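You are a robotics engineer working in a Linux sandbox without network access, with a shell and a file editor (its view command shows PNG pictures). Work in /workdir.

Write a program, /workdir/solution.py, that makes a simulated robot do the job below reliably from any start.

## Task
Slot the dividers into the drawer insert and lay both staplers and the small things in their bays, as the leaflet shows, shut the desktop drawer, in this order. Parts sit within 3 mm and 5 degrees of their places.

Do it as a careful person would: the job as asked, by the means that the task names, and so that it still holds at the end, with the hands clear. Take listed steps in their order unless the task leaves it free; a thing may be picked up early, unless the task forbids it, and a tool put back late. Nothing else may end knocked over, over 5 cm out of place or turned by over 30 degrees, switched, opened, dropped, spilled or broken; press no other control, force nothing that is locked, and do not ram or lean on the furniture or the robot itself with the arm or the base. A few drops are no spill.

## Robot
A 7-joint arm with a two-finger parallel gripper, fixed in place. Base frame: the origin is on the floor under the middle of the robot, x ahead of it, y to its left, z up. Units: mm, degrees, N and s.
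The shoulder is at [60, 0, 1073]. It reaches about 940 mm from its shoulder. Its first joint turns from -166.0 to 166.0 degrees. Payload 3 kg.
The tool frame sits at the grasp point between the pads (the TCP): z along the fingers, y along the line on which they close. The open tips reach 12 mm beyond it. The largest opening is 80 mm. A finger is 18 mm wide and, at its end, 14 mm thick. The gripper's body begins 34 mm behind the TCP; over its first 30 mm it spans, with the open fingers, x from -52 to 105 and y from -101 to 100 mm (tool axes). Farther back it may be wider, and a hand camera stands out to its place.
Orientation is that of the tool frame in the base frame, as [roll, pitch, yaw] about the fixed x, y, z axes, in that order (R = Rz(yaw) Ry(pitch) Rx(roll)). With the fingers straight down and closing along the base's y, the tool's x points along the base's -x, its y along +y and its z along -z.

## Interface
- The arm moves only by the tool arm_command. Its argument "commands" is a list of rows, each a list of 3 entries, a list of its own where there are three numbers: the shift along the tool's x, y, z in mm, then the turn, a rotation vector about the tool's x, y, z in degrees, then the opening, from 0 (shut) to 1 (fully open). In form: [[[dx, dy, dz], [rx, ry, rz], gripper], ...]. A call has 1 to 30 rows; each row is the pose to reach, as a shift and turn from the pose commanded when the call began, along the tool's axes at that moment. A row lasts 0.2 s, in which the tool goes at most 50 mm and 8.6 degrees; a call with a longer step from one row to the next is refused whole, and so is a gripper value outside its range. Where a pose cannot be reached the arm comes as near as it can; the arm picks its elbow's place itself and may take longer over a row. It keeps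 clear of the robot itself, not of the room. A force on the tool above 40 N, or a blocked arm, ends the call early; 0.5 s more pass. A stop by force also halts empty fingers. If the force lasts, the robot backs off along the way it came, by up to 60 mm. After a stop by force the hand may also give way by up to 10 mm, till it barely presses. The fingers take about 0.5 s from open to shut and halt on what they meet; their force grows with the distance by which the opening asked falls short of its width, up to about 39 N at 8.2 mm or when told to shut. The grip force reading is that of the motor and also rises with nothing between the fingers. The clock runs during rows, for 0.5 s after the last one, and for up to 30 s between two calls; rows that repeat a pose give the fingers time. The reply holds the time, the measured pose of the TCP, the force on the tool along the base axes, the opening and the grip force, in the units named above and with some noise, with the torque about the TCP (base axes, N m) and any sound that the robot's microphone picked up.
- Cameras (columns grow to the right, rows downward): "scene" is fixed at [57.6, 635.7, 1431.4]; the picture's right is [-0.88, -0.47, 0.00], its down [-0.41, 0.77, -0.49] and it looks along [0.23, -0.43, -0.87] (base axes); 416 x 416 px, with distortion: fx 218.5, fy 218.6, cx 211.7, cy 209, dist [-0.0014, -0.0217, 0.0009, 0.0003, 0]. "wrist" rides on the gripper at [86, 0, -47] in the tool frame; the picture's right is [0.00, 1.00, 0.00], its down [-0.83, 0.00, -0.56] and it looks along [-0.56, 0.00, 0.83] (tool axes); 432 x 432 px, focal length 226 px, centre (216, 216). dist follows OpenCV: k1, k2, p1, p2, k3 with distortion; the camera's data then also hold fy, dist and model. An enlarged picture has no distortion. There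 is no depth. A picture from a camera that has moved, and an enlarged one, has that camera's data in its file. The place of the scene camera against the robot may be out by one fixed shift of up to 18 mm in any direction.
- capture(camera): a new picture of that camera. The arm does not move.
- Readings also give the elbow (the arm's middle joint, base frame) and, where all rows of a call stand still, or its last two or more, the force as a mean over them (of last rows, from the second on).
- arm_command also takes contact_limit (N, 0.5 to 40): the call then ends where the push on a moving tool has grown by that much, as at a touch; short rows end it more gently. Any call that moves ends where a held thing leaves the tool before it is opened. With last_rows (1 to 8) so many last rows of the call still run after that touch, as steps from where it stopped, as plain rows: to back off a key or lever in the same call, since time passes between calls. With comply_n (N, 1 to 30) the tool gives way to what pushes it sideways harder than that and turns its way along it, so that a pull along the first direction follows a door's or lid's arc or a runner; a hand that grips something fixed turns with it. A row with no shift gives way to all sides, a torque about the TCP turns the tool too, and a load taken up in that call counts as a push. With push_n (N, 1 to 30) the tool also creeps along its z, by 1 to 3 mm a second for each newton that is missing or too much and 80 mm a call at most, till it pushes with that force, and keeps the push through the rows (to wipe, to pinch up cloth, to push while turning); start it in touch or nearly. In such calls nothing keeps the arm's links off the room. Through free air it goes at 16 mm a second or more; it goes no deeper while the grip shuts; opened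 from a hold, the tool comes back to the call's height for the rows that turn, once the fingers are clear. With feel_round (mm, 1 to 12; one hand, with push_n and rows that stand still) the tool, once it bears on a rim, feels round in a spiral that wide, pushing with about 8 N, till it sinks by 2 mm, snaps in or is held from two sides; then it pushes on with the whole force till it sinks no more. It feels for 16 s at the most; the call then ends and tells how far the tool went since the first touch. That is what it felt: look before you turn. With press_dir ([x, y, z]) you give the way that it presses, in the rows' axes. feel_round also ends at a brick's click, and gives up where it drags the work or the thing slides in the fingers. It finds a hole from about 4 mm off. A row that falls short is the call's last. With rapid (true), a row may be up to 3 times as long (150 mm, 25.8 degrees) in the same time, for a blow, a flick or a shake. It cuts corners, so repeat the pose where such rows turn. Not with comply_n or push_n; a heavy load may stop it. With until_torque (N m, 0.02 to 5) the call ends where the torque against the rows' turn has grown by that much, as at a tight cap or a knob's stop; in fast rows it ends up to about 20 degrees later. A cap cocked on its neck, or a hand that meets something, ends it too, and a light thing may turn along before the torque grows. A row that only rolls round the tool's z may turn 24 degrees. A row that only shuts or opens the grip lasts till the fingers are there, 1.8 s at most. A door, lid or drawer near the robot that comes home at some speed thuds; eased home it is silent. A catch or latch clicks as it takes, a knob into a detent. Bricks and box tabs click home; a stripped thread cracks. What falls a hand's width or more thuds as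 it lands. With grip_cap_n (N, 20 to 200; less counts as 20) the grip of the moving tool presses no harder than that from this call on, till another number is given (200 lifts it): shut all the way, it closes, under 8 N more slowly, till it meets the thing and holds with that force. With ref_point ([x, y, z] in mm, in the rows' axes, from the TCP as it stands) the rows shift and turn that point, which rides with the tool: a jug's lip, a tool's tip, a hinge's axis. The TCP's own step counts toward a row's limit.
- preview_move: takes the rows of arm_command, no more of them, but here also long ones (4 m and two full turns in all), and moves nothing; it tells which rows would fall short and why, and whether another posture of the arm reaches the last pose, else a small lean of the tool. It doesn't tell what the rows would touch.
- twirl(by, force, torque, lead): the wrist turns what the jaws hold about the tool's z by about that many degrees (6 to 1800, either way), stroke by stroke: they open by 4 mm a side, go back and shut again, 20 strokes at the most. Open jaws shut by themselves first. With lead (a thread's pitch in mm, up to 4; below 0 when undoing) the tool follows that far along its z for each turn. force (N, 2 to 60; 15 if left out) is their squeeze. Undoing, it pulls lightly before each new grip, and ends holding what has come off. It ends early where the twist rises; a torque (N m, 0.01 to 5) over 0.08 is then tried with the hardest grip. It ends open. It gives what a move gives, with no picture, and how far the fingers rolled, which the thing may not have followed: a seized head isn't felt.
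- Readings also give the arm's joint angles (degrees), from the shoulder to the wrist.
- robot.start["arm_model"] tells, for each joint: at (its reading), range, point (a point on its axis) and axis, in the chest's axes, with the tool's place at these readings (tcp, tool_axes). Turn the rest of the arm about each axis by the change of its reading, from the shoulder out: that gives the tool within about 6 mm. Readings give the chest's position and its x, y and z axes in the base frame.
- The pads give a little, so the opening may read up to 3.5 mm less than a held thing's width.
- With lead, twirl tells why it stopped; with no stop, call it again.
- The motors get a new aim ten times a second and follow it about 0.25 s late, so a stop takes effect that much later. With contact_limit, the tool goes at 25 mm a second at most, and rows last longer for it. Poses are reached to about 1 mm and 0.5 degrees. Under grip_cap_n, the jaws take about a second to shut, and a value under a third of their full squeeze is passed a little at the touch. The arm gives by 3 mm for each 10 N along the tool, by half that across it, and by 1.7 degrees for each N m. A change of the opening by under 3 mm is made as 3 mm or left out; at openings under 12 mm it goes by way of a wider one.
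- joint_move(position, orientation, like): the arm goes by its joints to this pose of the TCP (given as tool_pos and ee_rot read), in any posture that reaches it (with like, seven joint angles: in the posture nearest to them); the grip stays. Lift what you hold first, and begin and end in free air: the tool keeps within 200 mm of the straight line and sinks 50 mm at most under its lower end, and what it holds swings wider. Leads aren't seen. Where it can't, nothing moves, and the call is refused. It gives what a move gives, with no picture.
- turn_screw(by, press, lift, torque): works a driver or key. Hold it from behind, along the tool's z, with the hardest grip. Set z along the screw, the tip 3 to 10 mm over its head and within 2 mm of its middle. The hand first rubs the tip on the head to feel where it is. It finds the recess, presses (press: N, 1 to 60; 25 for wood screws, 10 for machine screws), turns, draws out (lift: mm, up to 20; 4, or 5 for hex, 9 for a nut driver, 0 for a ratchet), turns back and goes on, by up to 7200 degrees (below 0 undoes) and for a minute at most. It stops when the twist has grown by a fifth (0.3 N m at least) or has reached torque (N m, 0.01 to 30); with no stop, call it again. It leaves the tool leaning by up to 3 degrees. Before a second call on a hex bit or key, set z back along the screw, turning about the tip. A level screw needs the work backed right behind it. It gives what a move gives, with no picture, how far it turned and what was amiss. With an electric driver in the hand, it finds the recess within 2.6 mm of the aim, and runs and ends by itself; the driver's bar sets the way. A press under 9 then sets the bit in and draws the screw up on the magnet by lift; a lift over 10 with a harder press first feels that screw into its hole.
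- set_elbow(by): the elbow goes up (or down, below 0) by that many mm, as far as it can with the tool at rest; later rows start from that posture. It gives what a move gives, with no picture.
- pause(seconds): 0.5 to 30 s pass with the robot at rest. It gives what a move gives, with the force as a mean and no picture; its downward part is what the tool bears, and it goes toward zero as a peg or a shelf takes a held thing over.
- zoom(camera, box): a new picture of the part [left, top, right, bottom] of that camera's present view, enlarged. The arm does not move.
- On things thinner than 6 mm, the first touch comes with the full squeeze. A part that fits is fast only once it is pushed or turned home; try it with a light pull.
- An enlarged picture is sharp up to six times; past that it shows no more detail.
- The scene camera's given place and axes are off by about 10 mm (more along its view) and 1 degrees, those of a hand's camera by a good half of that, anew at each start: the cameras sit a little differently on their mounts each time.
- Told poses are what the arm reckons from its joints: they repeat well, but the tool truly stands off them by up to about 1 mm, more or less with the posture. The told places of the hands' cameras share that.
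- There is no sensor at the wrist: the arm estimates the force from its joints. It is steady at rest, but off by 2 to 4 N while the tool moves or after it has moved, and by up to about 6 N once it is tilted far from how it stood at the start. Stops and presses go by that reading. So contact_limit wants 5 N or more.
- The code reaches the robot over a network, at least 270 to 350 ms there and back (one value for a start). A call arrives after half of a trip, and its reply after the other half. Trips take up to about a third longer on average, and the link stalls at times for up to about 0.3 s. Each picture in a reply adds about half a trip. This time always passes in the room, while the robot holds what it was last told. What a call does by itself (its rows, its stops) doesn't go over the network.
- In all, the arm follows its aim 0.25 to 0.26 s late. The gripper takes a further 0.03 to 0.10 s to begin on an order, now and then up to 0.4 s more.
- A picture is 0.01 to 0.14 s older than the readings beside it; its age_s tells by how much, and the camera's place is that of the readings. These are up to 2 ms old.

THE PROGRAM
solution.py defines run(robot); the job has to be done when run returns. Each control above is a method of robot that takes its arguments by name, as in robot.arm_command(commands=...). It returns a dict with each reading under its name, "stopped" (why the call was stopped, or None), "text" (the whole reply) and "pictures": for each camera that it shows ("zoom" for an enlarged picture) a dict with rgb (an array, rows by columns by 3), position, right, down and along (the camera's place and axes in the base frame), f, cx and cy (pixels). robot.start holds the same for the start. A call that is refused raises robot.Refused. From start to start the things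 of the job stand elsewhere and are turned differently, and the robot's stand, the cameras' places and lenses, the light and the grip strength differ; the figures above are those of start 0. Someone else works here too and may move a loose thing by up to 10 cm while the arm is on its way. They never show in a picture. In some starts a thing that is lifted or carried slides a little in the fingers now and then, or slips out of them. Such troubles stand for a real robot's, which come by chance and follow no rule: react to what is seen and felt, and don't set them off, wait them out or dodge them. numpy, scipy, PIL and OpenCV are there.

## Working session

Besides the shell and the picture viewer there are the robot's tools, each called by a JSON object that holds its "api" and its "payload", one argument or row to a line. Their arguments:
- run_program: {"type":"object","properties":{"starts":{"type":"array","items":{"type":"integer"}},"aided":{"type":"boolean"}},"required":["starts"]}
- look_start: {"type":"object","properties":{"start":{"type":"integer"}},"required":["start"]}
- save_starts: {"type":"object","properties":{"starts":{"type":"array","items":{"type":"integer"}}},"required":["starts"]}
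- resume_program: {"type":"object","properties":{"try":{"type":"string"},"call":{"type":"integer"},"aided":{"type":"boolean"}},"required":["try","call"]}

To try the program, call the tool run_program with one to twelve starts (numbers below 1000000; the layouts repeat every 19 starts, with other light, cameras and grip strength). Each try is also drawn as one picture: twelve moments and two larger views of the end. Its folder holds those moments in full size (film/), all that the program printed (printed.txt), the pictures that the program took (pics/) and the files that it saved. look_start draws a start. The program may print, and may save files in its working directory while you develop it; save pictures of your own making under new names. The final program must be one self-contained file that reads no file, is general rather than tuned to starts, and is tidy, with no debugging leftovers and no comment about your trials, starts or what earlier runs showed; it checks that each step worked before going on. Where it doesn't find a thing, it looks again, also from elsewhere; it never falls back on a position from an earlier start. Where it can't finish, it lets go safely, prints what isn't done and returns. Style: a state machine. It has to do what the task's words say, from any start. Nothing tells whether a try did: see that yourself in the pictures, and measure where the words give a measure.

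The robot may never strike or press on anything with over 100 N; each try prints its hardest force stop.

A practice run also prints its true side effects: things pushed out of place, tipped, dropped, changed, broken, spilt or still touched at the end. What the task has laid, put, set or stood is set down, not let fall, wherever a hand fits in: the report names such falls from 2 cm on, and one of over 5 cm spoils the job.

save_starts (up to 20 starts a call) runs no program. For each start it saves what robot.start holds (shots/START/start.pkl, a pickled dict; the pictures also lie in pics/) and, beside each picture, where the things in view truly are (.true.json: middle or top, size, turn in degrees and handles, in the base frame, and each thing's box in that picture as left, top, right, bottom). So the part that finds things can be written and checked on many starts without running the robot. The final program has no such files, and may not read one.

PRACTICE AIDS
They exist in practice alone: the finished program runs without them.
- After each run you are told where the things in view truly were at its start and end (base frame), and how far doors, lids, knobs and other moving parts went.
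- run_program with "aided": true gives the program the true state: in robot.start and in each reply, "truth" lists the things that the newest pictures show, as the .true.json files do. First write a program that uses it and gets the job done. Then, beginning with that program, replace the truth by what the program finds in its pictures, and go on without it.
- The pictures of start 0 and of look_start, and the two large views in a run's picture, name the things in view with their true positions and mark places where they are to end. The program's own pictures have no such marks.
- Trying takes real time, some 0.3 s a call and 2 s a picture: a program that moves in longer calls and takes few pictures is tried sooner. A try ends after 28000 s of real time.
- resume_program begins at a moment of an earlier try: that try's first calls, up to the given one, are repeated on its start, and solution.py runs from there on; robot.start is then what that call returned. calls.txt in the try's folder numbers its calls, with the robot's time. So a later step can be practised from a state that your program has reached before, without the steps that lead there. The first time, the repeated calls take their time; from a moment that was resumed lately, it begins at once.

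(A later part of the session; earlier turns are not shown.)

```bash
cd /workdir && ls && wc -l src/* && cat dev/mk.sh && ls runs | tail -30
```

```text
__pycache__
dev
pics
runs
shots
solution.py
src
start0
tmp
  135 src/10_geometry.py
  161 src/20_model.py
  519 src/30_vision.py
  179 src/40_arm.py
  278 src/45_looking.py
  261 src/50_planning.py
  327 src/60_job.py
 1860 total
#!/bin/sh
cd /workdir; cat src/[1-9]*.py dev/rec.py dev/job.py > solution.py; for n in "$@"; do cat dev/$n.py >> solution.py; done; python3 -m py_compile solution.py
022_start29
022_start30
022_start31
022_start32
022_start33
022_start34
022_start35
023_start28
024_start36
024_start37
024_start38
024_start39
024_start40
024_start41
024_start42
024_start43
024_start44
024_start45
024_start46
024_start47
025_start45
025_start46
025_start48
025_start49
025_start50
025_start51
025_start52
025_start53
025_start54
025_start56
```

```bash
cd /workdir && cat src/50_planning.py
```

```text
# ---------------------------------------------------------------------------------------
# Planning
# ---------------------------------------------------------------------------------------

DEPTHS = (1.5, 3, 6, 8, 10, 13, 16, 20, 25)
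OFFSETS = (0, 6, -6, 14, -14, 28, -28, 44, -44, 60, -60, 78, -78)
DROPS = (0, 2, 4, 6, 8, 10, 12, 15, 18, 21, 25, 30)
LET_GO = 2.5


@dataclass
class Carry:
    """Close the fingers at grip and open them at release; hold is the part in the tool frame."""
    grip: np.ndarray
    hold: np.ndarray
    target: np.ndarray
    drop: float
    opening: float
    span: float
    width: float
    depth: float
    final: bool = True

    @property
    def release(self):
        return shift(z=self.drop) @ self.target @ inv(self.hold)

    def go_lowest(self, obstacles):
        """Let go as low as the hand has room for, now that the hold is known."""
        drops = np.arange(DROPS[-1] + 1.0)
        room = clearance(shift(z=drops) @ self.target @ inv(self.hold), self.width + LET_GO, obstacles)
        self.drop = min(drops[room > 0], default=self.drop)


@dataclass
class Stroke:
    """Move the fingertips from start by each change of the path: bearing on the part, or behind it."""
    start: np.ndarray
    path: np.ndarray
    opening: float
    on_top: bool


def usable(tools, most_lean=56):
    return (lean(tools) < most_lean) & within_reach(tools)


def clearance(tools, openings, obstacles):
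    """The room round the hand at each pose; its body is kept a little farther off than its fingers."""
    boxes = hand_boxes(0) + np.reshape(openings, (-1, 1, 1, 1)) * (hand_boxes(1) - hand_boxes(0))
    room = gaps(tools[:, None] @ boxes, obstacles)
    return np.minimum(room[:, :8].min(1), room[:, 8:].min(1) - 2.5)


def pinch_grips(part, pinch):
    """Grips with the fingers closing on one line: tool poses, holds, widths, spans, depths, merits.

    The hand swings about that line and may be canted against it; the part then turns to lie
    flat on the pads as they close.
    """
    length, width, _ = part.size[abs(pinch[:3, :3]).argmax(0)]
    thin = part.kind == "divider"
    cants = range(-50, 51, 10) if width < 6 else range(-20, 21, 5)
    ways = rows(*combinations(range(0, 360, 5), (0, 180), cants))
    ways = ways[lean(part.pose @ pinch @ turn("YZX", *ways.T)) < 51]
    offsets = [offset for offset in OFFSETS if abs(offset) <= (length / 2 - 11 if thin else 0.12 * length)]
    way, offset = combinations(np.arange(len(ways)), offsets)
    middles = pinch @ shift(offset) @ turn("YZ", *ways[way, :2].T)
    normals = part.mesh[:, 2]
    heights = (part.mesh[:, 0] * normals).sum(1) - middles[:, :3, 3] @ normals.T
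    slopes = -middles[:, :3, 2] @ normals.T
    entries = np.where(slopes > 0.05, heights / np.maximum(slopes, 0.05), np.inf).min(1)

    k, depth = combinations(np.arange(len(middles)), DEPTHS)
    entry, cant = entries[k], ways[way[k], 2]
    sine, cosine = np.sin(np.radians(abs(cant))), np.cos(np.radians(cant))
    extra = np.minimum(depth + width / 2 * sine, 2 * entry * cosine) * sine / cosine
    bite = depth - width / 2 * sine
    skin = middles[k] @ shift(z=-entry)
    tools = part.pose @ skin @ turn("x", cant) @ shift(0, np.sign(cant) * extra / 2, depth - TIP)
    holds = inv(skin @ shift(z=depth - TIP))
    merit = (10 * np.minimum(bite / np.clip(entry, 7, 25), 1) - 0.05 * depth - 0.12 * abs(cant)
             - (0.04 if thin else 0.15) * abs(offset[k]) - 0.04 * lean(tools))
    span = width * cosine + extra
    keep = (bite > 0.45 * entry) & (span < 76) & (extra < 18) & usable(tools)
    for failed in part.failed_grips:
        merit -= 3 * (norm(tools - failed, axis=1) @ (0, 0, 60, 1) < 20)
    return [column[keep] for column in (tools, holds, np.full(len(k), width), span, depth, merit)]


def plan_carry(part, targets, costs, obstacles, most_drop, most_lean=56, hold_test=None):
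    """The best way to take the part where it lies and set it down at one of the targets, or None."""
    columns = [np.concatenate(group) for group in zip(*(pinch_grips(part, pinch) for pinch in part.pinches))]
    tools, holds, widths, spans, depths, merits = columns
    best, best_score = None, -np.inf
    order = np.argsort(-merits)
    for batch in np.array_split(order, len(order) // 150 + 1):
        if not len(batch) or merits[batch[0]] - costs.min() < best_score:
            break
        pairs = usable(targets @ inv(holds[batch])[:, None], most_lean)
        keep = pairs.any(1) & (True if hold_test is None else hold_test(holds[batch]))
        batch, pairs = batch[keep], pairs[keep]
        openings = np.minimum(spans[batch] + np.array([[16], [8], [3]]), 80)
        rooms = np.array([clearance(tools[batch], opening, obstacles) for opening in openings])
        rooms[:, rooms[-1] < -0.5] = -1
        ease = np.where(rooms > 0, np.minimum(rooms, 4) + np.minimum(openings - spans[batch], 12) / 3 - 8, -np.inf)
        own = gaps(tools[batch, None] @ hand_boxes(0)[8:], [part.pose @ part.box]).min(1) > 3
        grip, target = np.nonzero(pairs & (own & np.isfinite(ease.max(0)))[:, None])
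        scores = merits[batch[grip]] + 0.5 * ease.max(0)[grip] - costs[target]
        for drop in [drop for drop in DROPS if drop <= most_drop]:
            hopeful = scores - 0.4 * drop > best_score
            grip, target, scores = grip[hopeful], target[hopeful], scores[hopeful]
            if not len(grip):
                break
            releases = shift(z=drop) @ targets[target] @ inv(holds[batch[grip]])
            room = clearance(releases, widths[batch[grip]] + LET_GO, obstacles)
            totals = np.where(room > 0, scores - 0.4 * drop - 0.02 * lean(releases), -np.inf)
            i = totals.argmax()
            if totals[i] > best_score:
                k, opening = batch[grip[i]], openings[ease[:, grip[i]].argmax(), grip[i]]
                best = Carry(tools[k], holds[k], targets[target[i]], drop, opening, spans[k], widths[k], depths[k])
                best_score = totals[i]
    return best


def plan_fitting(part, desk):
    """Carry the part straight to its place."""
    def end_in_view(holds):
        corners = apply(holds, CUBE * part.size / 2) - CAMERA[:3, 3]
        return (corners[..., 0] < 0.08 * corners[..., 2] - 10).all(1)

    target, obstacles = desk.target(part), desk.obstacles(part)
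    if part.kind == "divider":
        plan = plan_carry(part, target @ part.twins, np.zeros(len(part.twins)), obstacles, 12, 22, end_in_view)
        return plan and replace(plan, hold=plan.hold @ inv(plan.target) @ target, target=target)
    twin, tilt = combinations(np.arange(len(part.twins)), (0, -8) if part.kind == "tape" else (0,))
    return plan_carry(part, target @ turn("x", tilt) @ part.twins[twin], 0.05 * abs(tilt), obstacles, 30)


def plan_parking(part, desk):
    """Set the part down on the drawer unit so that it can be taken in a better way.

    A divider is stood there, or laid with its top edge over the unit's front; a thing as upright as can be.
    """
    if part.kind == "divider":
        twins = np.concatenate([part.twins, turn("z", [180])])
        places = shift(0, (125, 101), UNIT_TOP + np.array([18, 2])) @ turn("zx", 90, (0, 90))
        targets, costs = (desk.unit @ places[:, None] @ twins).reshape(-1, 4, 4), np.repeat((0.0, 12.0), len(twins))
    else:
        tilts = [(0, 0)] + [tilt for a in (15, -15, 30, -30, 90, -90) for tilt in ((a, 0), (0, a))
                            if abs(a) < angle_between(UP, part.pose[:3, 2]) - 30]
        k, yaw = combinations(np.arange(len(tilts)), range(0, 360, 30))
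        tilts = np.array(tilts)[k]
        frames = turn("z", yaw) @ pose(part.place[:3, :3]) @ turn("xy", *tilts.T)
        depth = abs(frames[:, 1, :3]) @ part.size / 2
        targets = desk.unit @ shift(0, 125 + 0.4 * depth, UNIT_TOP - lowest(part, frames)) @ frames
        costs = 0.15 * abs(tilts).sum(1) + 0.01 * abs(wrap(yaw))
    plan = plan_carry(part, targets, costs, desk.obstacles(part), 8)
    return plan and replace(plan, final=False)


def fingertips(point, headings, opening):
    """Tool poses, upright or leaning, that put the lowest edge of the fingertips level with point."""
    frames = down(*combinations(headings, (0, 10, -10, 22, -22, 38, -38), (0, 10, -10, 20, -20))) @ shift(z=-TIP)
    return shift(*point[:2], point[2] - bottoms(frames[:, None] @ hand_boxes(opening)[:2]).min(1)) @ frames


def best_stroke(starts, path, opening, obstacles, on_top):
    """The most upright of the start poses with which the hand gets farthest along the path."""
    rooms, reach = np.full(len(starts), 4.0), 0
    for change in (np.eye(4), *path):
        room = np.where(usable(change @ starts), np.minimum(clearance(change @ starts, opening, obstacles), rooms), 0)
        if room.max() <= 0:
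            break
        starts, rooms, reach = starts[room > 0], room[room > 0], reach + 1
    merit = rooms - 0.3 * lean(starts) - 0.005 * abs(spin_of(starts))
    return Stroke(starts[merit.argmax()], path[:reach - 1], opening, on_top) if reach > 1 else None


def plan_drag(part, desk):
    """Bear on top of a part that lies nearly right: press a divider home, slide a thing to its place."""
    target = desk.target(part)
    frame = max(part.pose @ part.twins, key=lambda twin: np.trace(inv(target) @ twin))
    error = inv(target) @ frame
    yaw = 0.0 if part.kind == "tape" else bearing(error[:3, 0])
    if part.kind == "divider":
        close, change = norm(error[:2, 3]) < 1.5 and error[2, 3] < 18 and abs(yaw) < 2, np.eye(4)
    else:
        close = norm(error[:2, 3]) < 28 and error[2, 3] < 4 and abs(yaw) < 40
        change = shift(*target[:2, 3]) @ turn("z", -yaw) @ shift(*-frame[:2, 3])
    if not close or angle_between(UP, frame[:3, 2]) > 10:
        return None
    opening = max(part.size[0] - 32, 0.0)
    top = apply(frame, (0, 0, part.size[2] / 2))
    starts = fingertips(top, bearing(frame[:3, 0]) + np.arange(0, 360, 15), opening)
    return best_stroke(starts, change[None], opening, desk.obstacles(part), True)


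def footprint(part):
    """A level frame in the part's middle with x along its longest extent, and its half sizes in that frame."""
    spans = (part.pose @ part.box)[:3, :3]
    level = shift(*part.pose[:3, 3]) @ turn("z", bearing(spans[:, norm(spans[:2], axis=0).argmax()]))
    return level, abs(level[:3, :3].T @ spans).sum(1)


def way_out(part, desk, point, moves):
    """The shortest path to where the hand can straddle the part, with room above the point where it is touched.

    The point and the moves that make up the path are given in the footprint's frame.
    """
    (level, half), obstacles = footprint(part), desk.obstacles(part)
    body = np.array([inv(level) @ shift(z=2) @ part.pose @ block(*np.maximum(part.size - 8, 2)),
                     shift(*point) @ box(-32, 32, -32, 32, 60, 200)])
    places, spares = ((0, 0.8, -0.8), (4, 22)) if part.kind == "divider" else ((0,), (2, 6))
    along, heading = combinations(places, (0, 180))
    grips = shift(along * half[0], 0, TIP) @ down(heading)
    least = np.minimum(gaps(level @ body, obstacles), 0) - (1, 4)
    chains, seen = [[level]], set()
    while chains and len(chains[0]) < 30:
        fresh = {(*(end[:2, 3] // 7), bearing(end[:3, 0]) // 7): chain + [end]
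                 for chain in chains for end in chain[-1] @ moves}
        chains = [chain for key, chain in fresh.items() if key not in seen]
        seen.update(fresh)
        ends = np.array([chain[-1] for chain in chains]).reshape(-1, 4, 4)
        free = (gaps(ends[:, None] @ body, obstacles) > least).all(1) & desk.holds(ends[:, :3, 3], 80)
        chains, tools = list(itertools.compress(chains, free)), (ends[free, None] @ grips).reshape(-1, 4, 4)
        clear = usable(tools) & desk.liftable(part, ends[free] @ inv(level) @ part.pose).repeat(len(grips))
        room = clear * np.minimum(*(clearance(tools, 2 * half[1] + spare, obstacles) for spare in spares))
        if room.max(initial=0) > 1:
            return np.array(chains[room.argmax() // len(grips)][1:]) @ inv(level)
    return None


def plan_shift(part, desk):
    """Move a part that leaves no room for the fingers the shortest way to where it can be taken.

    It is pushed from behind, or slid under the fingertips; borne on near one end, it swings round the other.
    """
    (level, half), obstacles = footprint(part), desk.obstacles(part)
    along, across = (16, 10) if part.kind == "divider" else (6, 4)
    steps = shift((along, -along, 0, 0), (0, 0, across, -across))
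    top = UP * min(part.size / 2 / np.maximum(abs(part.pose[2, :3]), 0.01))
    options = [(-unit(step[:3, 3]) * (half + 14) - 0.5 * UP, step[None]) for step in steps] + [(top, steps)]
    for end in (half[0], -half[0]) if part.kind == "divider" and abs(part.pose[2, 1]) < 0.05 else ():
        if gaps(level @ box(0.8 * end, end, -half[1] + 2, half[1] - 2, -half[2] - 2, -half[2]), obstacles) < 0:
            swings = shift(-end) @ turn("z", (7, -7)) @ shift(end)
            options.append((top + (0.8 * end, 0, 0), np.concatenate([steps, swings]) if half[2] < 4 else steps))
    strokes = []
    for point, moves in options:
        path, on_top = way_out(part, desk, point, moves), len(moves) > 1
        if path is not None:
            path = path if on_top else np.array([*path, path[0] @ path[-1]])
            starts = fingertips(apply(level, point), bearing(level[:3, 0]) + np.arange(0, 360, 30 if on_top else 90), 0.0)
            stroke = best_stroke(starts, path, 0.0, obstacles, on_top)
            if stroke:
                repeats = sum(norm(stroke.start[:3, 3] - earlier) < 6 for earlier in part.touches)
                strokes.append((4 * len(path) - 3 * len(stroke.path) + 0.3 * len(moves) + 12 * repeats, stroke))
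    return min(strokes, key=lambda rated: rated[0])[1] if strokes else None
```

```bash
cd /workdir && cat src/60_job.py
```

```text
# ---------------------------------------------------------------------------------------
# The job, as a state machine: each state is a method that returns the next state.
# ---------------------------------------------------------------------------------------

MOST_ROUNDS, MOST_SETBACKS = 10, 25


class State(Enum):
    SURVEY = auto()
    CHOOSE = auto()
    FIND = auto()
    PLAN = auto()
    TAKE = auto()
    SQUARE = auto()
    SLOT = auto()
    LAY = auto()
    NUDGE = auto()
    CHECK = auto()
    REOPEN = auto()
    RECOVER = auto()
    REVIEW = auto()
    SHUT = auto()
    LEAVE = auto()
    DONE = auto()


class Job:
    def __init__(self, robot):
        self.robot, self.arm, self.desk = robot, Arm(robot), Desk()
        self.eyes = Eyes(self.arm, self.desk)
        self.part = self.action = None
        self.setbacks = self.misses = 0
        self.closing = self.closed = False

    def run(self):
        state = State.SURVEY
        while state is not State.DONE:
            state = self.step(state)
        left = [f"the {part.name} is not in its place" for part in self.desk.parts if not part.placed]
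        left += [] if self.closed else ["the drawer is not shut"]
        print("Not done: " + "; ".join(left) + "." if left else "All parts are in place and the drawer is shut.")

    def step(self, state):
        try:
            return getattr(self, state.name.lower())()
        except (Setback, self.robot.Refused) as trouble:
            print(f"{state.name} ({self.part.name if self.part else 'drawer'}): {trouble}")
            self.setbacks += 1
            if state is State.LEAVE:
                return State.DONE
            return State.RECOVER if self.setbacks < MOST_SETBACKS else State.LEAVE

    def survey(self):
        self.eyes.survey()
        return State.CHOOSE

    def choose(self):
        """Take the parts by the leaflet's steps, but put off one that cannot be had just now.

        The short divider bears on the others, and the things need their bays, so these never go early.
        """
        waiting = [part for part in self.desk.parts if not part.placed]
        if not waiting:
            self.part = None
            return State.REVIEW
        due = next(last for last in (3, 4, 6) if waiting[0].step <= last)
        ready = [part for part in waiting if part.step <= due and part.put_off < 3 and self.desk.vacant(part)]
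        if not ready:
            return State.LEAVE
        self.part = min(ready, key=lambda part: (part.put_off, part.step))
        if self.part.kind != "divider":
            for part in waiting[::-1]:
                if part.pose is None and part is not self.part:
                    self.eyes.find(part)
        return State.FIND

    def put_off(self, reason):
        print(f"The {self.part.name} {reason}.")
        self.part.put_off += 1
        return State.CHOOSE

    def find(self):
        if not self.eyes.find(self.part):
            return self.put_off("is nowhere in sight")
        if not self.desk.fits(self.part):
            return State.PLAN
        self.part.placed, self.part.pose = True, self.desk.target(self.part)
        return State.CHOOSE

    def plan(self):
        part = self.part
        part.rounds += 1
        if part.rounds > MOST_ROUNDS:
            return self.put_off("does not get into its place")
        tall = part.kind in ("stapler", "remover")
        planners = [plan_fitting, plan_drag] if tall or part.rounds % 3 == 1 else [plan_drag, plan_fitting]
        planners = planners + [plan_parking] if self.desk.liftable(part, part.pose) else []
        for planner in [plan_shift] * (len(part.failed_grips) == 3) + planners + [plan_shift]:
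            self.action = planner(part, self.desk)
            if self.action:
                return State.TAKE if isinstance(self.action, Carry) else State.NUDGE
        return self.put_off("leaves no room for the fingers")

    def take(self):
        arm, part, carry = self.arm, self.part, self.action
        part.failed_grips.append(carry.grip)
        arm.approach(carry.grip @ shift(z=-carry.depth - 12), carry.opening)
        if carry.depth < 5:
            self.feel_down(carry.grip, 3.5)
        else:
            arm.creep(carry.grip, 4)
        arm.set_fingers(0, grip_cap_n=200 if part.kind in ("divider", "stapler") else 20)
        if not 0.85 * carry.width - 1.5 < arm.width < max(carry.width, carry.span) + 2.5:
            raise Setback(f"the fingers closed to {arm.width:.1f} mm instead of {carry.width:.0f} mm")
        if part.kind != "divider" and not self.eyes.still_there(part):
            raise Setback("it no longer lies where it was seen")
        missed = (inv(arm.pose) @ carry.grip)[:3, 3]
        carry.hold = shift(missed[0], 0, missed[2]) @ carry.hold
        arm.load, arm.held_width, self.misses = (carry.hold @ part.box)[None], carry.width, 0
        self.desk.racked.pop(part, None)
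        arm.move(shift(z=25) @ arm.aim, 8, bearing_on=True)
        if arm.width > carry.width + 2.5:
            raise Setback("it hangs askew in the fingers")
        part.failed_grips.clear()
        return State.SQUARE if part.kind == "divider" and carry.final else State.LAY

    def feel_down(self, goal, beyond):
        """Go a little past goal; where the fingertips meet the surface, stay just clear of it."""
        arm = self.arm
        if arm.move(goal @ shift(z=beyond), 2, settle=2, touch=6):
            if (inv(arm.pose) @ goal)[2, 3] > 2.5:
                raise Setback("something was in the way")
            arm.move(shift(z=1) @ arm.aim, 2, settle=2, bearing_on=True)

    def square(self):
        """Stand the held divider on the unit's top: that levels it and tells how deep it hangs."""
        arm, carry = self.arm, self.action
        x, side = combinations((0, 40, -40), (90, -90))
        stands = self.desk.unit @ shift(x, 112, UNIT_TOP + 18) @ turn("z", side)
        tools = stands @ inv(carry.hold)
        effort = abs(spin_of(tools) - spin_of(arm.aim)) + abs(spin_of(tools) - spin_of(carry.release)) + abs(x)
        tool = tools[np.where(within_reach(tools), effort, np.inf).argmin()]
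        arm.travel(shift(z=36) @ tool)
        if not arm.move(shift(z=-20) @ tool, 2.5, settle=2, touch=12):
            raise Setback("the divider did not meet the unit's top")
        carry.hold = inv(tool) @ shift(z=tool[2, 3] - arm.pose[2, 3]) @ tool @ carry.hold
        return State.SLOT

    def slot(self):
        """Start the divider in one slot, lean it on that end, then bring the other end down."""
        arm, part, carry = self.arm, self.part, self.action
        crosses = part.size[1] < 2 * INNER_Y - 10
        tilt, started = (1.0, 33.5) if crosses else (3.0, 28.5)
        aside = (0.0, 0.7, -0.7)[self.misses % 3]
        self.misses += 1

        def at(along, height, angle):
            bottom = shift(aside, along, height - 18) @ turn("x", angle)
            return carry.target @ bottom @ shift(z=18) @ inv(carry.hold)

        self.sight_end(upright(at(0, CRUISE - FLOOR + 15, 0)), (34 if crosses else 80, -45, RIM - 10))
        carry.go_lowest(self.desk.obstacles(part))
        arm.travel(at(2.5 if crosses else -4.5, started + 14, tilt))
        arm.move(at(2.5, started + 10, tilt), 10, settle=1)
        arm.creep(at(2.5, started, tilt), 3)
        arm.move(at(-1.5, started, tilt), 2, bearing_on=True)
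        arm.creep(at(-1.5, started - 7, tilt), 2, 12)
        arm.creep(at(0, started - 10, 0), 2, 12)
        for rocking in ((), (2.5, -2.5, 0)):
            height = carry.drop + arm.pose[2, 3] - carry.release[2, 3]
            for along in rocking:
                arm.move(at(along, height - 2, 0), 1, bearing_on=True)
            arm.move(at(0, carry.drop or -1.5, 0), 3, settle=2, touch=10)
            if arm.pose[2, 3] - carry.release[2, 3] < 3:
                return self.let_go(12.0)
        raise Setback("the divider did not go down its slots")

    def sight_end(self, tool, backdrop):
        """Correct the hold by where the divider's near end shows against the insert's dark floor."""
        arm, carry = self.arm, self.action
        for _ in range(3):
            camera = apply(inv(carry.hold), CAMERA[:3, 3])
            end = np.sign(camera[1]) * self.part.size[1] / 2
            corner = (0, end, 18 * np.sign(abs(end) - abs(camera[1])))
            eye, tip = apply(tool @ carry.hold, [camera, corner])
            behind = eye + (tip - eye) * (RIM - 10 - eye[2]) / (tip[2] - eye[2])
            arm.travel(shift(*apply(self.desk.insert, backdrop) - behind) @ tool)
            frame = arm.pose @ carry.hold
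            slid = fit_held_end(arm.view(apply(frame, corner), 26), frame, end)
            if slid is None:
                break
            carry.hold = carry.hold @ shift(y=slid)
            if abs(slid) < 3:
                return
        raise Setback("the divider's end does not show where it should")

    def lay(self):
        arm, carry = self.arm, self.action
        if carry.drop:
            carry.go_lowest(self.desk.obstacles(self.part))
        rise = max(RIM + 28 - lowest(self.part, carry.release @ carry.hold), 25)
        arm.travel(shift(z=rise) @ carry.release)
        arm.move(shift(z=0 if carry.drop else -1.5 if carry.final else -12) @ carry.release, 3, settle=2, touch=7)
        if arm.pose[2, 3] - carry.release[2, 3] > 18:
            raise Setback("it met something on the way down")
        return self.let_go(arm.width + (3.2 if carry.final else 10.0))

    def let_go(self, opening):
        arm = self.arm
        arm.set_fingers(opening)
        if arm.reply["grasp_force"] > 3:
            arm.set_fingers(arm.width + 3.2)
        self.part.pose = self.action.target
        arm.draw_back(arm.aim @ shift(z=-30))
        return State.CHECK

    def nudge(self):
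        arm, stroke = self.arm, self.action
        self.part.touches.append(stroke.start[:3, 3])
        arm.approach(shift(z=10) @ stroke.start, stroke.opening)
        if not stroke.on_top:
            arm.creep(shift(z=3) @ stroke.start)
            self.feel_down(stroke.start, 0.0)
        elif arm.move(shift(z=-22) @ stroke.start, 2, settle=2, touch=12 if self.part.kind == "divider" else 6):
            arm.move(shift(z=-1) @ arm.aim, 2, bearing_on=True)
        else:
            raise Setback("the fingertips did not meet it")
        start = arm.aim
        for change in stroke.path:
            if arm.move(change @ start, 4, 3, settle=2 * (len(stroke.path) == 1), touch=12):
                break
        self.part.pose = arm.aim @ inv(start) @ self.part.pose
        self.part.failed_grips.clear()
        arm.draw_back(shift(z=30) @ arm.aim)
        return State.CHECK

    def check(self):
        self.eyes.track_insert()
        pushed_in = (inv(self.desk.unit) @ self.desk.insert)[1, 3] > 4.5
        return State.REOPEN if pushed_in and self.setbacks < MOST_SETBACKS else State.FIND

    def reopen(self):
        """Draw a drawer that has slid in back out by the inside of its front."""
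        arm = self.arm
        self.setbacks += 1
        arm.approach(self.desk.insert @ shift(0, -86, 835) @ down(90), 0.0)
        arm.move(self.desk.unit @ shift(0, -99, 835) @ down(90), 2, settle=2, touch=28)
        arm.move(arm.aim @ shift(-10), 5, bearing_on=True)
        return State.CHECK

    def recover(self):
        """Free the hand after a setback, then look at what has become of things."""
        arm, part = self.arm, self.part
        if self.desk.drawer is not None and "out of reach" in arm.reply["text"]:
            arm.unwind(self.desk.drawer @ shift(0, -60, 1030) @ down(130))
        if arm.held_width and part.kind == "divider" and 0 < self.misses < 3:
            arm.draw_back(shift(z=30) @ arm.aim)
            self.eyes.track_insert()
            self.action.target = self.desk.target(part)
            return State.SQUARE
        self.free_hand()
        if self.desk.insert is None:
            return State.SURVEY
        return State.CHECK if part else State.SHUT if self.closing else State.CHOOSE

    def free_hand(self):
        """Set down on the drawer unit what is held, and draw the fingers back."""
        arm = self.arm
        if arm.held_width:
            arm.draw_back(shift(z=30) @ arm.aim)
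            tool = self.desk.unit @ shift(0, 140) @ down(180)
            tool = shift(z=UNIT_TOP - bottoms(tool @ arm.load).min()) @ tool
            arm.travel(shift(z=36) @ tool)
            arm.move(shift(z=-30) @ tool, 2.5, touch=8)
        if arm.held_width or arm.lost:
            frame = arm.pose @ self.action.hold
            over_unit = gaps(shift(*frame[:2, 3], RIM) @ block(1, 1, 1), self.desk.unit @ UNIT_BOXES) < 0
            self.part.pose = shift(z=(UNIT_TOP if over_unit else BASE_TOP) - lowest(self.part, frame)) @ frame
        if arm.opening == 0 and arm.width > 1:
            arm.set_fingers(arm.width + 8)
        arm.lost = False
        arm.draw_back(arm.aim @ shift(z=-30))

    def review(self):
        """Look over the whole insert once more before the drawer is shut on it."""
        desk = self.desk
        self.eyes.track_insert()
        views = self.eyes.circle_round(apply(desk.insert, (0, 0, RIM)), 160)
        for part in desk.parts:
            part.pose = self.eyes.confirm(part, views, desk.target(part))
            if part.pose is None or not desk.fits(part):
                part.pose = desk.target(part)
                part.placed = self.eyes.find(part) and desk.fits(part)
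        return State.SHUT if all(part.placed for part in desk.parts) else State.CHOOSE

    def shut(self):
        """Push the drawer's front with the shut fingers, and ease it home."""
        arm = self.arm
        self.closing = True

        def at(y):
            return self.desk.unit @ shift(0, y, 830) @ down(90)

        def reached():
            return apply(inv(self.desk.unit), arm.pose[:3, 3])[1]

        home = 96 - 16 - 9.5
        arm.approach(at(-142), 0.0)
        if not arm.move(at(home + 8), 4, touch=6):
            raise Setback("the fingers did not meet the drawer's front")
        if reached() < home - 14:
            arm.move(at(home - 12), 5, touch=28)
        arm.move(at(home + 10), 0.4, settle=2, touch=18)
        if reached() < home - 3:
            raise Setback(f"the drawer stopped {home - reached():.0f} mm short")
        self.closed = True
        arm.move(at(home - 15), 5, bearing_on=True)
        return State.LEAVE

    def leave(self):
        self.free_hand()
        self.arm.move(shift(z=max(1000 - self.arm.aim[2, 3], 0)) @ self.arm.aim)
        return State.DONE


def run(robot):
    Job(robot).run()
```

```bash
cd /workdir && cat src/40_arm.py src/20_model.py; cat dev/drop.py dev/things.py dev/divonly.py
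```

```text
# ---------------------------------------------------------------------------------------
# Moving
# ---------------------------------------------------------------------------------------

SHOULDER = np.array([60.0, 0.0, 1073.0])
WRIST, CRUISE = 207.0, 870.0
CAMERA = shift(86.2, 0, -46.5) @ turn("YZ", -34.3, 90)


class Setback(Exception):
    """A step did not work out; the message says what was seen or felt."""


def azimuth(points):
    return bearing(points - SHOULDER)


def spin_of(frames):
    """How far the hand is turned about its own axis from the middle of the last joint's range."""
    x, z = frames[..., :3, 0], frames[..., :3, 2]
    upright = x + x[..., 2:] / (1 + 1e-9 - z[..., 2:]) * (z - UP)
    return wrap(bearing(-upright) - azimuth(frames[..., :3, 3]) - 40)


def lean(tools):
    return angle_between(-UP, tools[..., :3, 2])


def lean_of(tool):
    return unit(np.cross(-UP, tool[:3, 2])) * lean(tool)


def upright(tool):
    """The pose at the same height in which the hand hangs straight under the wrist."""
    return twist([*apply(tool, (0, 0, -WRIST))[:2], tool[2, 3], *-lean_of(tool)]) @ pose(tool[:3, :3])


def within_reach(frames):
    """Whether the arm reaches these tool poses without coming near its own body."""
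    z = frames[..., :3, 2]
    wrist = frames[..., :3, 3] - WRIST * z - SHOULDER
    along = (wrist * z).sum(-1)
    across = np.sqrt(np.maximum((wrist ** 2).sum(-1) - along ** 2, 0))
    corners = apply(frames, [(106, 0, -60), (0, 103, -70), (0, -103, -70), (0, 0, -260)])
    clear = norm((corners - SHOULDER)[..., :2], axis=-1).min(-1) > 215
    outward = (z * unit(wrist * (1, 1, 0))).sum(-1)
    return (np.hypot(along, across - 88) < 708) & clear & (abs(spin_of(frames)) < 160) & (outward < 0.66)


def route(start, goal, step, swing):
    """Poses along the straight line, turning the way that the last joint allows, eased at both ends."""
    first, last = (np.r_[f[:3, 3], lean_of(f), spin_of(f) + azimuth(f[:3, 3]) + 40] for f in (start, goal))
    change = last - first
    count = max(1, math.ceil(max(norm(change[:3]) / step, (norm(change[3:6]) + abs(change[6])) / swing)))
    shares = np.r_[0.4, np.ones(count - 1), 0.45, 0.15] if count > 1 and step > 5 else np.ones(count)
    return [twist(row[:6]) @ down(row[6]) for row in first + np.outer(np.cumsum(shares) / shares.sum(), change)]


class Arm:
    """Drives the robot by absolute poses.

    aim is the pose that it was last told; load has the box of what it holds, in the tool frame.
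    """

    def __init__(self, robot):
        self.robot, self.lens = robot, Lens()
        self.read(robot.start)
        self.aim, self.opening, self.landings = self.pose, self.width, 1
        self.load, self.held_width, self.lost = NO_BOXES, 0.0, False

    def read(self, reply):
        self.reply, self.width = reply, reply["width"]
        self.pose = shift(*reply["tool_pos"]) @ turn("xyz", *reply["ee_rot"])
        self.force = np.array(reply.get("mean force", reply["force"]))

    def send(self, poses, **options):
        steps = inv(self.aim) @ np.array(poses)
        rows = [[step[:3, 3].round(3).tolist(), rotvec(step).round(4).tolist(), self.opening / 80]
                for step in steps]
        self.read(self.robot.arm_command(commands=rows, **options))
        self.aim = poses[-1]

    def move(self, goal, step=40.0, swing=8.0, settle=0, touch=None, bearing_on=False):
        """Go to goal. With touch (N), stop at a contact and tell whether there was one."""
        start = self.aim
        turning = norm(rotvec(inv(start) @ goal)) > 0.2
        poses = route(start, goal if turning else pose(start[:3, :3], goal[:3, 3]), step, swing)
        poses += poses[-1:] * settle
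        for chunk in np.array_split(poses, math.ceil(len(poses) / 22)):
            self.send(chunk, **({"contact_limit": touch} if touch else {}))
            if self.reply["stopped"] or "out of reach" in self.reply["text"]:
                return self.stopped(start, turning, touch)
            self.check_hold()
        if not touch and not bearing_on:
            error = inv(self.aim) @ self.pose
            self.landings = 1 if norm(error[:3, 3]) > 2 else min(self.landings + 1, 8)
            self.aim = self.aim @ twist(np.r_[error[:3, 3], rotvec(error) * turning] / self.landings)
        return False

    def travel(self, goal, opening=80.0):
        """Go to goal over the top of all that is on the desk; empty fingers change their opening up there.

        A hand that leans far is set upright for the way, so that the wrist does not turn over.
        """
        opening = 0.0 if self.held_width else opening
        stops = [self.aim, *(upright(end) for end in (self.aim, goal) if lean(end) > 27), goal]
        poses = np.array([self.aim] + [on for leg in zip(stops, stops[1:]) for on in route(*leg, 40, 8)])
        boxes = np.concatenate([hand_boxes(max(self.width, opening)), self.load])
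        height = CRUISE + (poses[:, 2, 3] - bottoms(poses[:, None] @ boxes).min(1)).max()
        for stop in stops:
            raised = shift(z=max(height - stop[2, 3], 0)) @ stop
            if min(norm(raised - self.aim), norm(raised - goal)) > 3:
                self.move(raised, 30)
            self.opening = opening
        self.move(goal, 30, settle=1)

    def unwind(self, goal):
        """If the wrist has turned over, go up and by the joints to goal in the usual posture."""
        if abs(self.reply["joint angles"][4]) > 115:
            self.send(route(self.aim, shift(z=max(goal[2, 3] - self.aim[2, 3], 0)) @ self.aim, 20, 8))
            self.read(self.robot.joint_move(
                position=goal[:3, 3].tolist(), like=[float(azimuth(goal[:3, 3])), 0, 0, 120, 0, 60, -45],
                orientation=Rotation.from_matrix(goal[:3, :3]).as_euler("xyz", degrees=True).tolist()))
            self.aim, self.landings = self.pose, 0
            self.check_hold()

    def draw_back(self, goal):
        """Get out of a tight spot; an arm that is stretched to its limit comes in a little as well."""
        inward = unit((SHOULDER - goal[:3, 3]) * (1, 1, 0))
        stretched = "stretched" in self.reply["text"] and self.pose[2, 3] > CRUISE
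        self.move(shift(*inward * 40 * stretched) @ goal, 6, bearing_on=True)

    def creep(self, goal, step=5.0, touch=8.0):
        """Go to goal through what should be free air."""
        if self.move(goal, step, 2.0, touch=touch):
            raise Setback("something was in the way")

    def approach(self, goal, opening):
        """Travel to above goal, and come down with care where things may stand."""
        margin = RIM + 30 - bottoms(goal @ hand_boxes(opening)).min()
        self.travel(shift(z=max(margin, 0.0)) @ goal, opening)
        if margin > 0:
            self.creep(goal)

    def stopped(self, start, turning, touch):
        reason, self.landings = self.reply["stopped"] or "out of reach", 0
        if touch and "as much as was asked" in reason:
            way = unit(self.aim[:3, 3] - start[:3, 3])
            reached = start[:3, 3] + way * (way @ (self.pose[:3, 3] - start[:3, 3]))
            self.aim = pose((self.pose if turning else start)[:3, :3], reached)
            self.check_hold()
            return True
        self.aim = self.pose
        self.check_hold()
        raise Setback(f"the arm stopped: {reason}")

    def check_hold(self):
        if self.held_width and (self.width < 0.4 * self.held_width or "left the tool" in self.reply["text"]):
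            self.load, self.held_width, self.lost = NO_BOXES, 0.0, True
            raise Setback("it left the fingers")

    def set_fingers(self, opening, **options):
        self.opening, self.load, self.held_width = float(np.clip(opening, 0, 80)), NO_BOXES, 0.0
        self.send([self.aim] * 2, **options)

    def view(self, target=None, radius=0.0):
        """A picture of the wrist camera; enlarged to the given ball if there is one."""
        if target is None:
            picture = self.robot.capture(camera="wrist")["pictures"]["wrist"]
        else:
            local = apply(inv(self.pose @ CAMERA @ self.lens.mount), target)
            half = int(np.clip(226 * radius / local[2], 36, 215))
            left, top = (np.clip(216 + 226 * local[:2] / local[2], half, 432 - half) - half).astype(int).tolist()
            frame = [left, top, left + 2 * half, top + 2 * half]
            picture = self.robot.zoom(camera="wrist", box=frame)["pictures"]["zoom"]
        hand = hand_boxes(self.width)[:-1] + np.diag([1.0, 0.5, 1.0, 0.0])
        return View(picture, self.lens, self.pose @ np.concatenate([hand, self.load]))


# ---------------------------------------------------------------------------------------
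# The shapes of the hand, the furniture and the parts. Furniture frames have their origin on
# the floor, x to the right and y to the back.
# ---------------------------------------------------------------------------------------

TIP = 12.0
DESK_TOP, BASE_TOP, POST_TOP, FLOOR, RIM, UNIT_TOP = 740.0, 748.0, 760.0, 763.0, 793.0, 844.0
INNER_X, INNER_Y = 143.0, 93.0
SLOTS = (-72.0, -2.0, 70.0)
RACK_SLOTS = shift((-54, 18, 54, -18), (0, 0, 0, 1.4), BASE_TOP + 18)


def hand_boxes(opening):
    """Both pads, the rest of the fingers, then body, wrist and camera, in the tool frame."""
    layers = ((9.0, 14.5, -6.5, TIP), (10.0, 17.5, -11.0, -6.5),
              (10.5, 21.0, -17.0, -11.0), (10.5, 26.5, -34.0, -17.0))
    fingers = [box(-wide, wide, side * opening / 2, side * (opening / 2 + thick), z0, z1)
               for wide, thick, z0, z1 in layers for side in (-1, 1)]
    return np.array(fingers + [
        box(-23, 23, -101, 101, -42, -34), box(-31, 31, -103, 103, -105, -42),
        box(-52, -28, -16, 16, -95, -34), box(-50, 50, -50, 50, -260, -105),
        box(70, 106, -24, 24, -80, -37)])


def walls(x, y, thick, z0, z1):
    return [b for s in (-1, 1) for b in (
        box(s * x, s * (x + thick), -y - thick, y + thick, z0, z1),
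        box(-x, x, s * y, s * (y + thick), z0, z1))]


def loop(x0, x1, y0, y1, z):
    """Directed edges round a level rectangle that is lighter than what surrounds it."""
    corners = np.array([(x0, y0, z), (x1, y0, z), (x1, y1, z), (x0, y1, z)], float)
    return np.stack([corners, np.roll(corners, -1, 0)], axis=1)


DESK_BOXES = np.array([box(-900, 900, -400, 600, 600, DESK_TOP)])
WALL_BOXES = np.array([box(-700, -570, -1500, 700, DESK_TOP, 2000)])
LEAFLET_BOXES = np.array([box(-300, 600, 380, 520, DESK_TOP, 1150)])
RACK_BOXES = np.array([box(-75, 75, -100, 100, DESK_TOP, BASE_TOP)] + [
    box(x - 7.3, x + 7.3, s * 42, s * 58, BASE_TOP, POST_TOP)
    for x in RACK_SLOTS[:, 0, 3] for s in (-1, 1)])
UNIT_BOXES = np.array([box(-165, 165, 96, 320, DESK_TOP, UNIT_TOP)])
FRONT_BOXES = np.array([box(-162, 162, -121, -105, DESK_TOP, 841), box(-56, 56, -146, -121, 796, 808)])
RUNNER_BOXES = np.array([box(s * 148, s * 158, -105, 96, 760, 786) for s in (-1, 1)])
DRAWER_BOXES = np.array([*walls(148, 98, 5, DESK_TOP, 796), *FRONT_BOXES, *RUNNER_BOXES])
PALE_BOXES = np.array([*WALL_BOXES, *LEAFLET_BOXES, *RUNNER_BOXES, FRONT_BOXES[1],
                       *(box(s * 158, s * 166, 95, 321, DESK_TOP, UNIT_TOP) for s in (-1, 1)),
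                       *(box(-166, 166, y, y + 7, UNIT_TOP - 8, UNIT_TOP) for y in (95, 314))])
INSERT_BOXES = np.array(
    walls(INNER_X, INNER_Y, 3, FLOOR, RIM) + [box(-146, 146, -96, 96, DESK_TOP, FLOOR)]
    + [box(x - 5.6, x + 5.6, s * 86, s * INNER_Y, FLOOR, RIM) for x in SLOTS for s in (-1, 1)]
    + [box(136, INNER_X, -5.6, 5.6, FLOOR, RIM)])


def solid(points):
    """Mesh of a convex body: for each edge its two ends and the normals to its left and right."""
    hull = ConvexHull(points)
    sides = {}
    for corners, normal in zip(hull.simplices, hull.equations[:, :3]):
        a, b, c = points[corners]
        order = corners if np.cross(b - a, c - a) @ normal > 0 else corners[::-1]
        sides.update({(i, j): normal for i, j in zip(order, np.roll(order, -1))})
    return np.array([(points[i], points[j], normal, sides[j, i]) for (i, j), normal in sides.items()
                     if i < j and normal @ sides[j, i] < 0.99999])


def patch(corners):
    """Mesh of a flat patch of another colour; its corners run clockwise as seen from outside."""
    corners = np.array(corners, float)
    normal = unit(np.cross(corners[2] - corners[1], corners[1] - corners[0]))
    return np.array([(a, b, normal, np.zeros(3)) for a, b in zip(corners, np.roll(corners, -1, 0))])


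def circle(radius, z, count):
    angles = np.arange(count) * 2 * math.pi / count
    return np.c_[radius * np.cos(angles), radius * np.sin(angles), np.full(count, z)]


def shell(sections, profile):
    """Points of a cover from cross-sections (y, half width, bottom, top) of one profile."""
    return np.array([(side * across * half, y, low + up * (high - low))
                     for y, half, low, high in sections for across, up in profile for side in (-1, 1)])


def prism(half, outline):
    return np.array([(side * half, y, z) for y, z in outline for side in (-1, 1)], float)


@dataclass(eq=False)
class Part:
    """A thing to fit, with x across, y along and z up from its middle.

    place is its goal in the insert's frame, twins are the turns that leave it the same, and the
    y axis of each of its pinches is a line on which the fingers may close. notch is 1 or -1 for a
    notch in the top or bottom edge.
    """
    name: str
    step: int
    kind: str
    colour: str
    size: np.ndarray
    mesh: np.ndarray
    place: np.ndarray
    twins: np.ndarray
    pinches: tuple
    notch: int = 0
    pose: np.ndarray = None
    placed: bool = False
    rounds: int = 0
    put_off: int = 0
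    failed_grips: list = field(default_factory=list)
    touches: list = field(default_factory=list)

    @property
    def box(self):
        return block(*self.size)


def make_parts():
    """The parts by the leaflet's steps, each with the place that the leaflet shows."""
    by_sides, by_ends, by_height = turn("z", 90), np.eye(4), turn("ZX", 90, 90)
    one_way, either_end = turn("z", [0]), turn("z", [0, 180])
    any_way = turn("xz", *combinations((0, 180), (0, 180)))
    all_round = turn("xz", *combinations((0, 180), range(0, 360, 30)))

    def divider(name, step, length, place, twins, notch=0):
        size = np.array([4.0, length, 36.0])
        return Part(name, step, "divider", "cream", size, solid(CUBE * size / 2),
                    shift(z=FLOOR + 18) @ place, twins, (by_sides, by_height), notch)

    def thing(name, step, kind, size, mesh, place, pinches, twins=one_way):
        return Part(name, step, kind, name.split()[0], np.array(size, float), mesh,
                    shift(z=FLOOR + size[2] / 2) @ place, twins, pinches)

    cover = solid(shell(
        [(-76.5, 15, -4, 7), (-72.5, 15, -3, 13), (-33, 15.3, -0.3, 21), (18, 16, 3.5, 26.5),
         (58, 16.7, 7, 27.5), (67.7, 16.5, 9, 23.3), (72.5, 7.5, 10, 22)],
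        [(1, 0), (1, 0.25), (0.9, 0.68), (0.6, 0.9), (0.2, 1)]))
    roll = np.concatenate([solid(np.vstack([circle(23.7, -9.7, 24), circle(23.7, 9.7, 24)])),
                           patch(circle(15, 9.7, 16)[::-1]), patch(circle(15, -9.7, 16))])
    wedge = solid(prism(13.3, [(-26, -16), (-26.5, 0.7), (24.7, 16.7), (26.3, -16)]))
    carton = np.concatenate([solid(CUBE * (18, 30.8, 10.7)), patch(
        [(-18, -30.8, 10.7), (-18, -8, 10.7), (18, -8, 10.7), (18, -30.8, 10.7)])])
    return [
        divider("first plain divider", 2, 185, shift(SLOTS[0]), any_way),
        divider("second plain divider", 2, 185, shift(SLOTS[1]), any_way),
        divider("notched divider", 3, 185, shift(SLOTS[2]), either_end, 1),
        divider("short divider", 4, 142, shift(71.5) @ turn("z", -90), one_way, -1),
        thing("red stapler", 5, "stapler", (34, 152, 51), cover, shift(-108.5) @ turn("z", 180),
              (by_sides, by_height)),
        thing("blue stapler", 5, "stapler", (34, 152, 51), cover, shift(-37) @ turn("z", 180),
              (by_sides, by_height)),
        thing("orange tape roll", 6, "tape", (48, 48, 19), roll, shift(107.5, -47.5),
              (*turn("z", range(0, 180, 30)), by_height), all_round),
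        thing("green staple remover", 6, "remover", (28, 54, 35), wedge, shift(34, 47.5),
              (by_sides, by_ends)),
        thing("yellow staple refill", 6, "refill", (36, 62, 22), carton, shift(34, -47.5),
              (by_sides, by_ends, by_height))]



# ---- drop injection ----
import os as _os
_rng = np.random.default_rng(int.from_bytes(_os.urandom(4), 'little'))
_inj = dict(left=None, done=set(), kinds=('divider',), rows=26)
_send = Arm.send
def _send2(self, poses, **options):
    if self.held_width and _inj['left'] is not None:
        k = _inj['left']
        if k < len(poses):
            poses = list(poses[:k + 2]); _inj['left'] = None
            steps = inv(self.aim) @ np.array(poses)
            R = [[s[:3, 3].round(3).tolist(), rotvec(s).round(4).tolist(), min((self.width + 8) / 80, 1.0) if i >= k else 0.0] for i, s in enumerate(steps)]
            self.read(self.robot.arm_command(commands=R)); self.aim = poses[-1]
            print('  INJECTED drop at', _fmt(_inj['job'], self.pose))
            return _send(self, [self.aim] * 3)
        _inj['left'] -= len(poses)
    return _send(self, poses, **options)
Arm.send = _send2
def _hook(self, state):
    _inj['job'] = self
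    if state is State.TAKE and self.part.kind in _inj['kinds'] and self.part.name not in _inj['done']:
        _inj['done'].add(self.part.name); _inj['left'] = int(_rng.integers(2, _inj['rows']))
DevJob.hook = _hook

_inj.update(kinds=('stapler', 'tape', 'remover', 'refill'), rows=20)

_choose = DevJob.choose
def _choose2(self):
    if all(p.placed for p in self.desk.parts[:4]):
        print('All parts (dividers)'); return State.DONE
    return _choose(self)
DevJob.choose = _choose2
```

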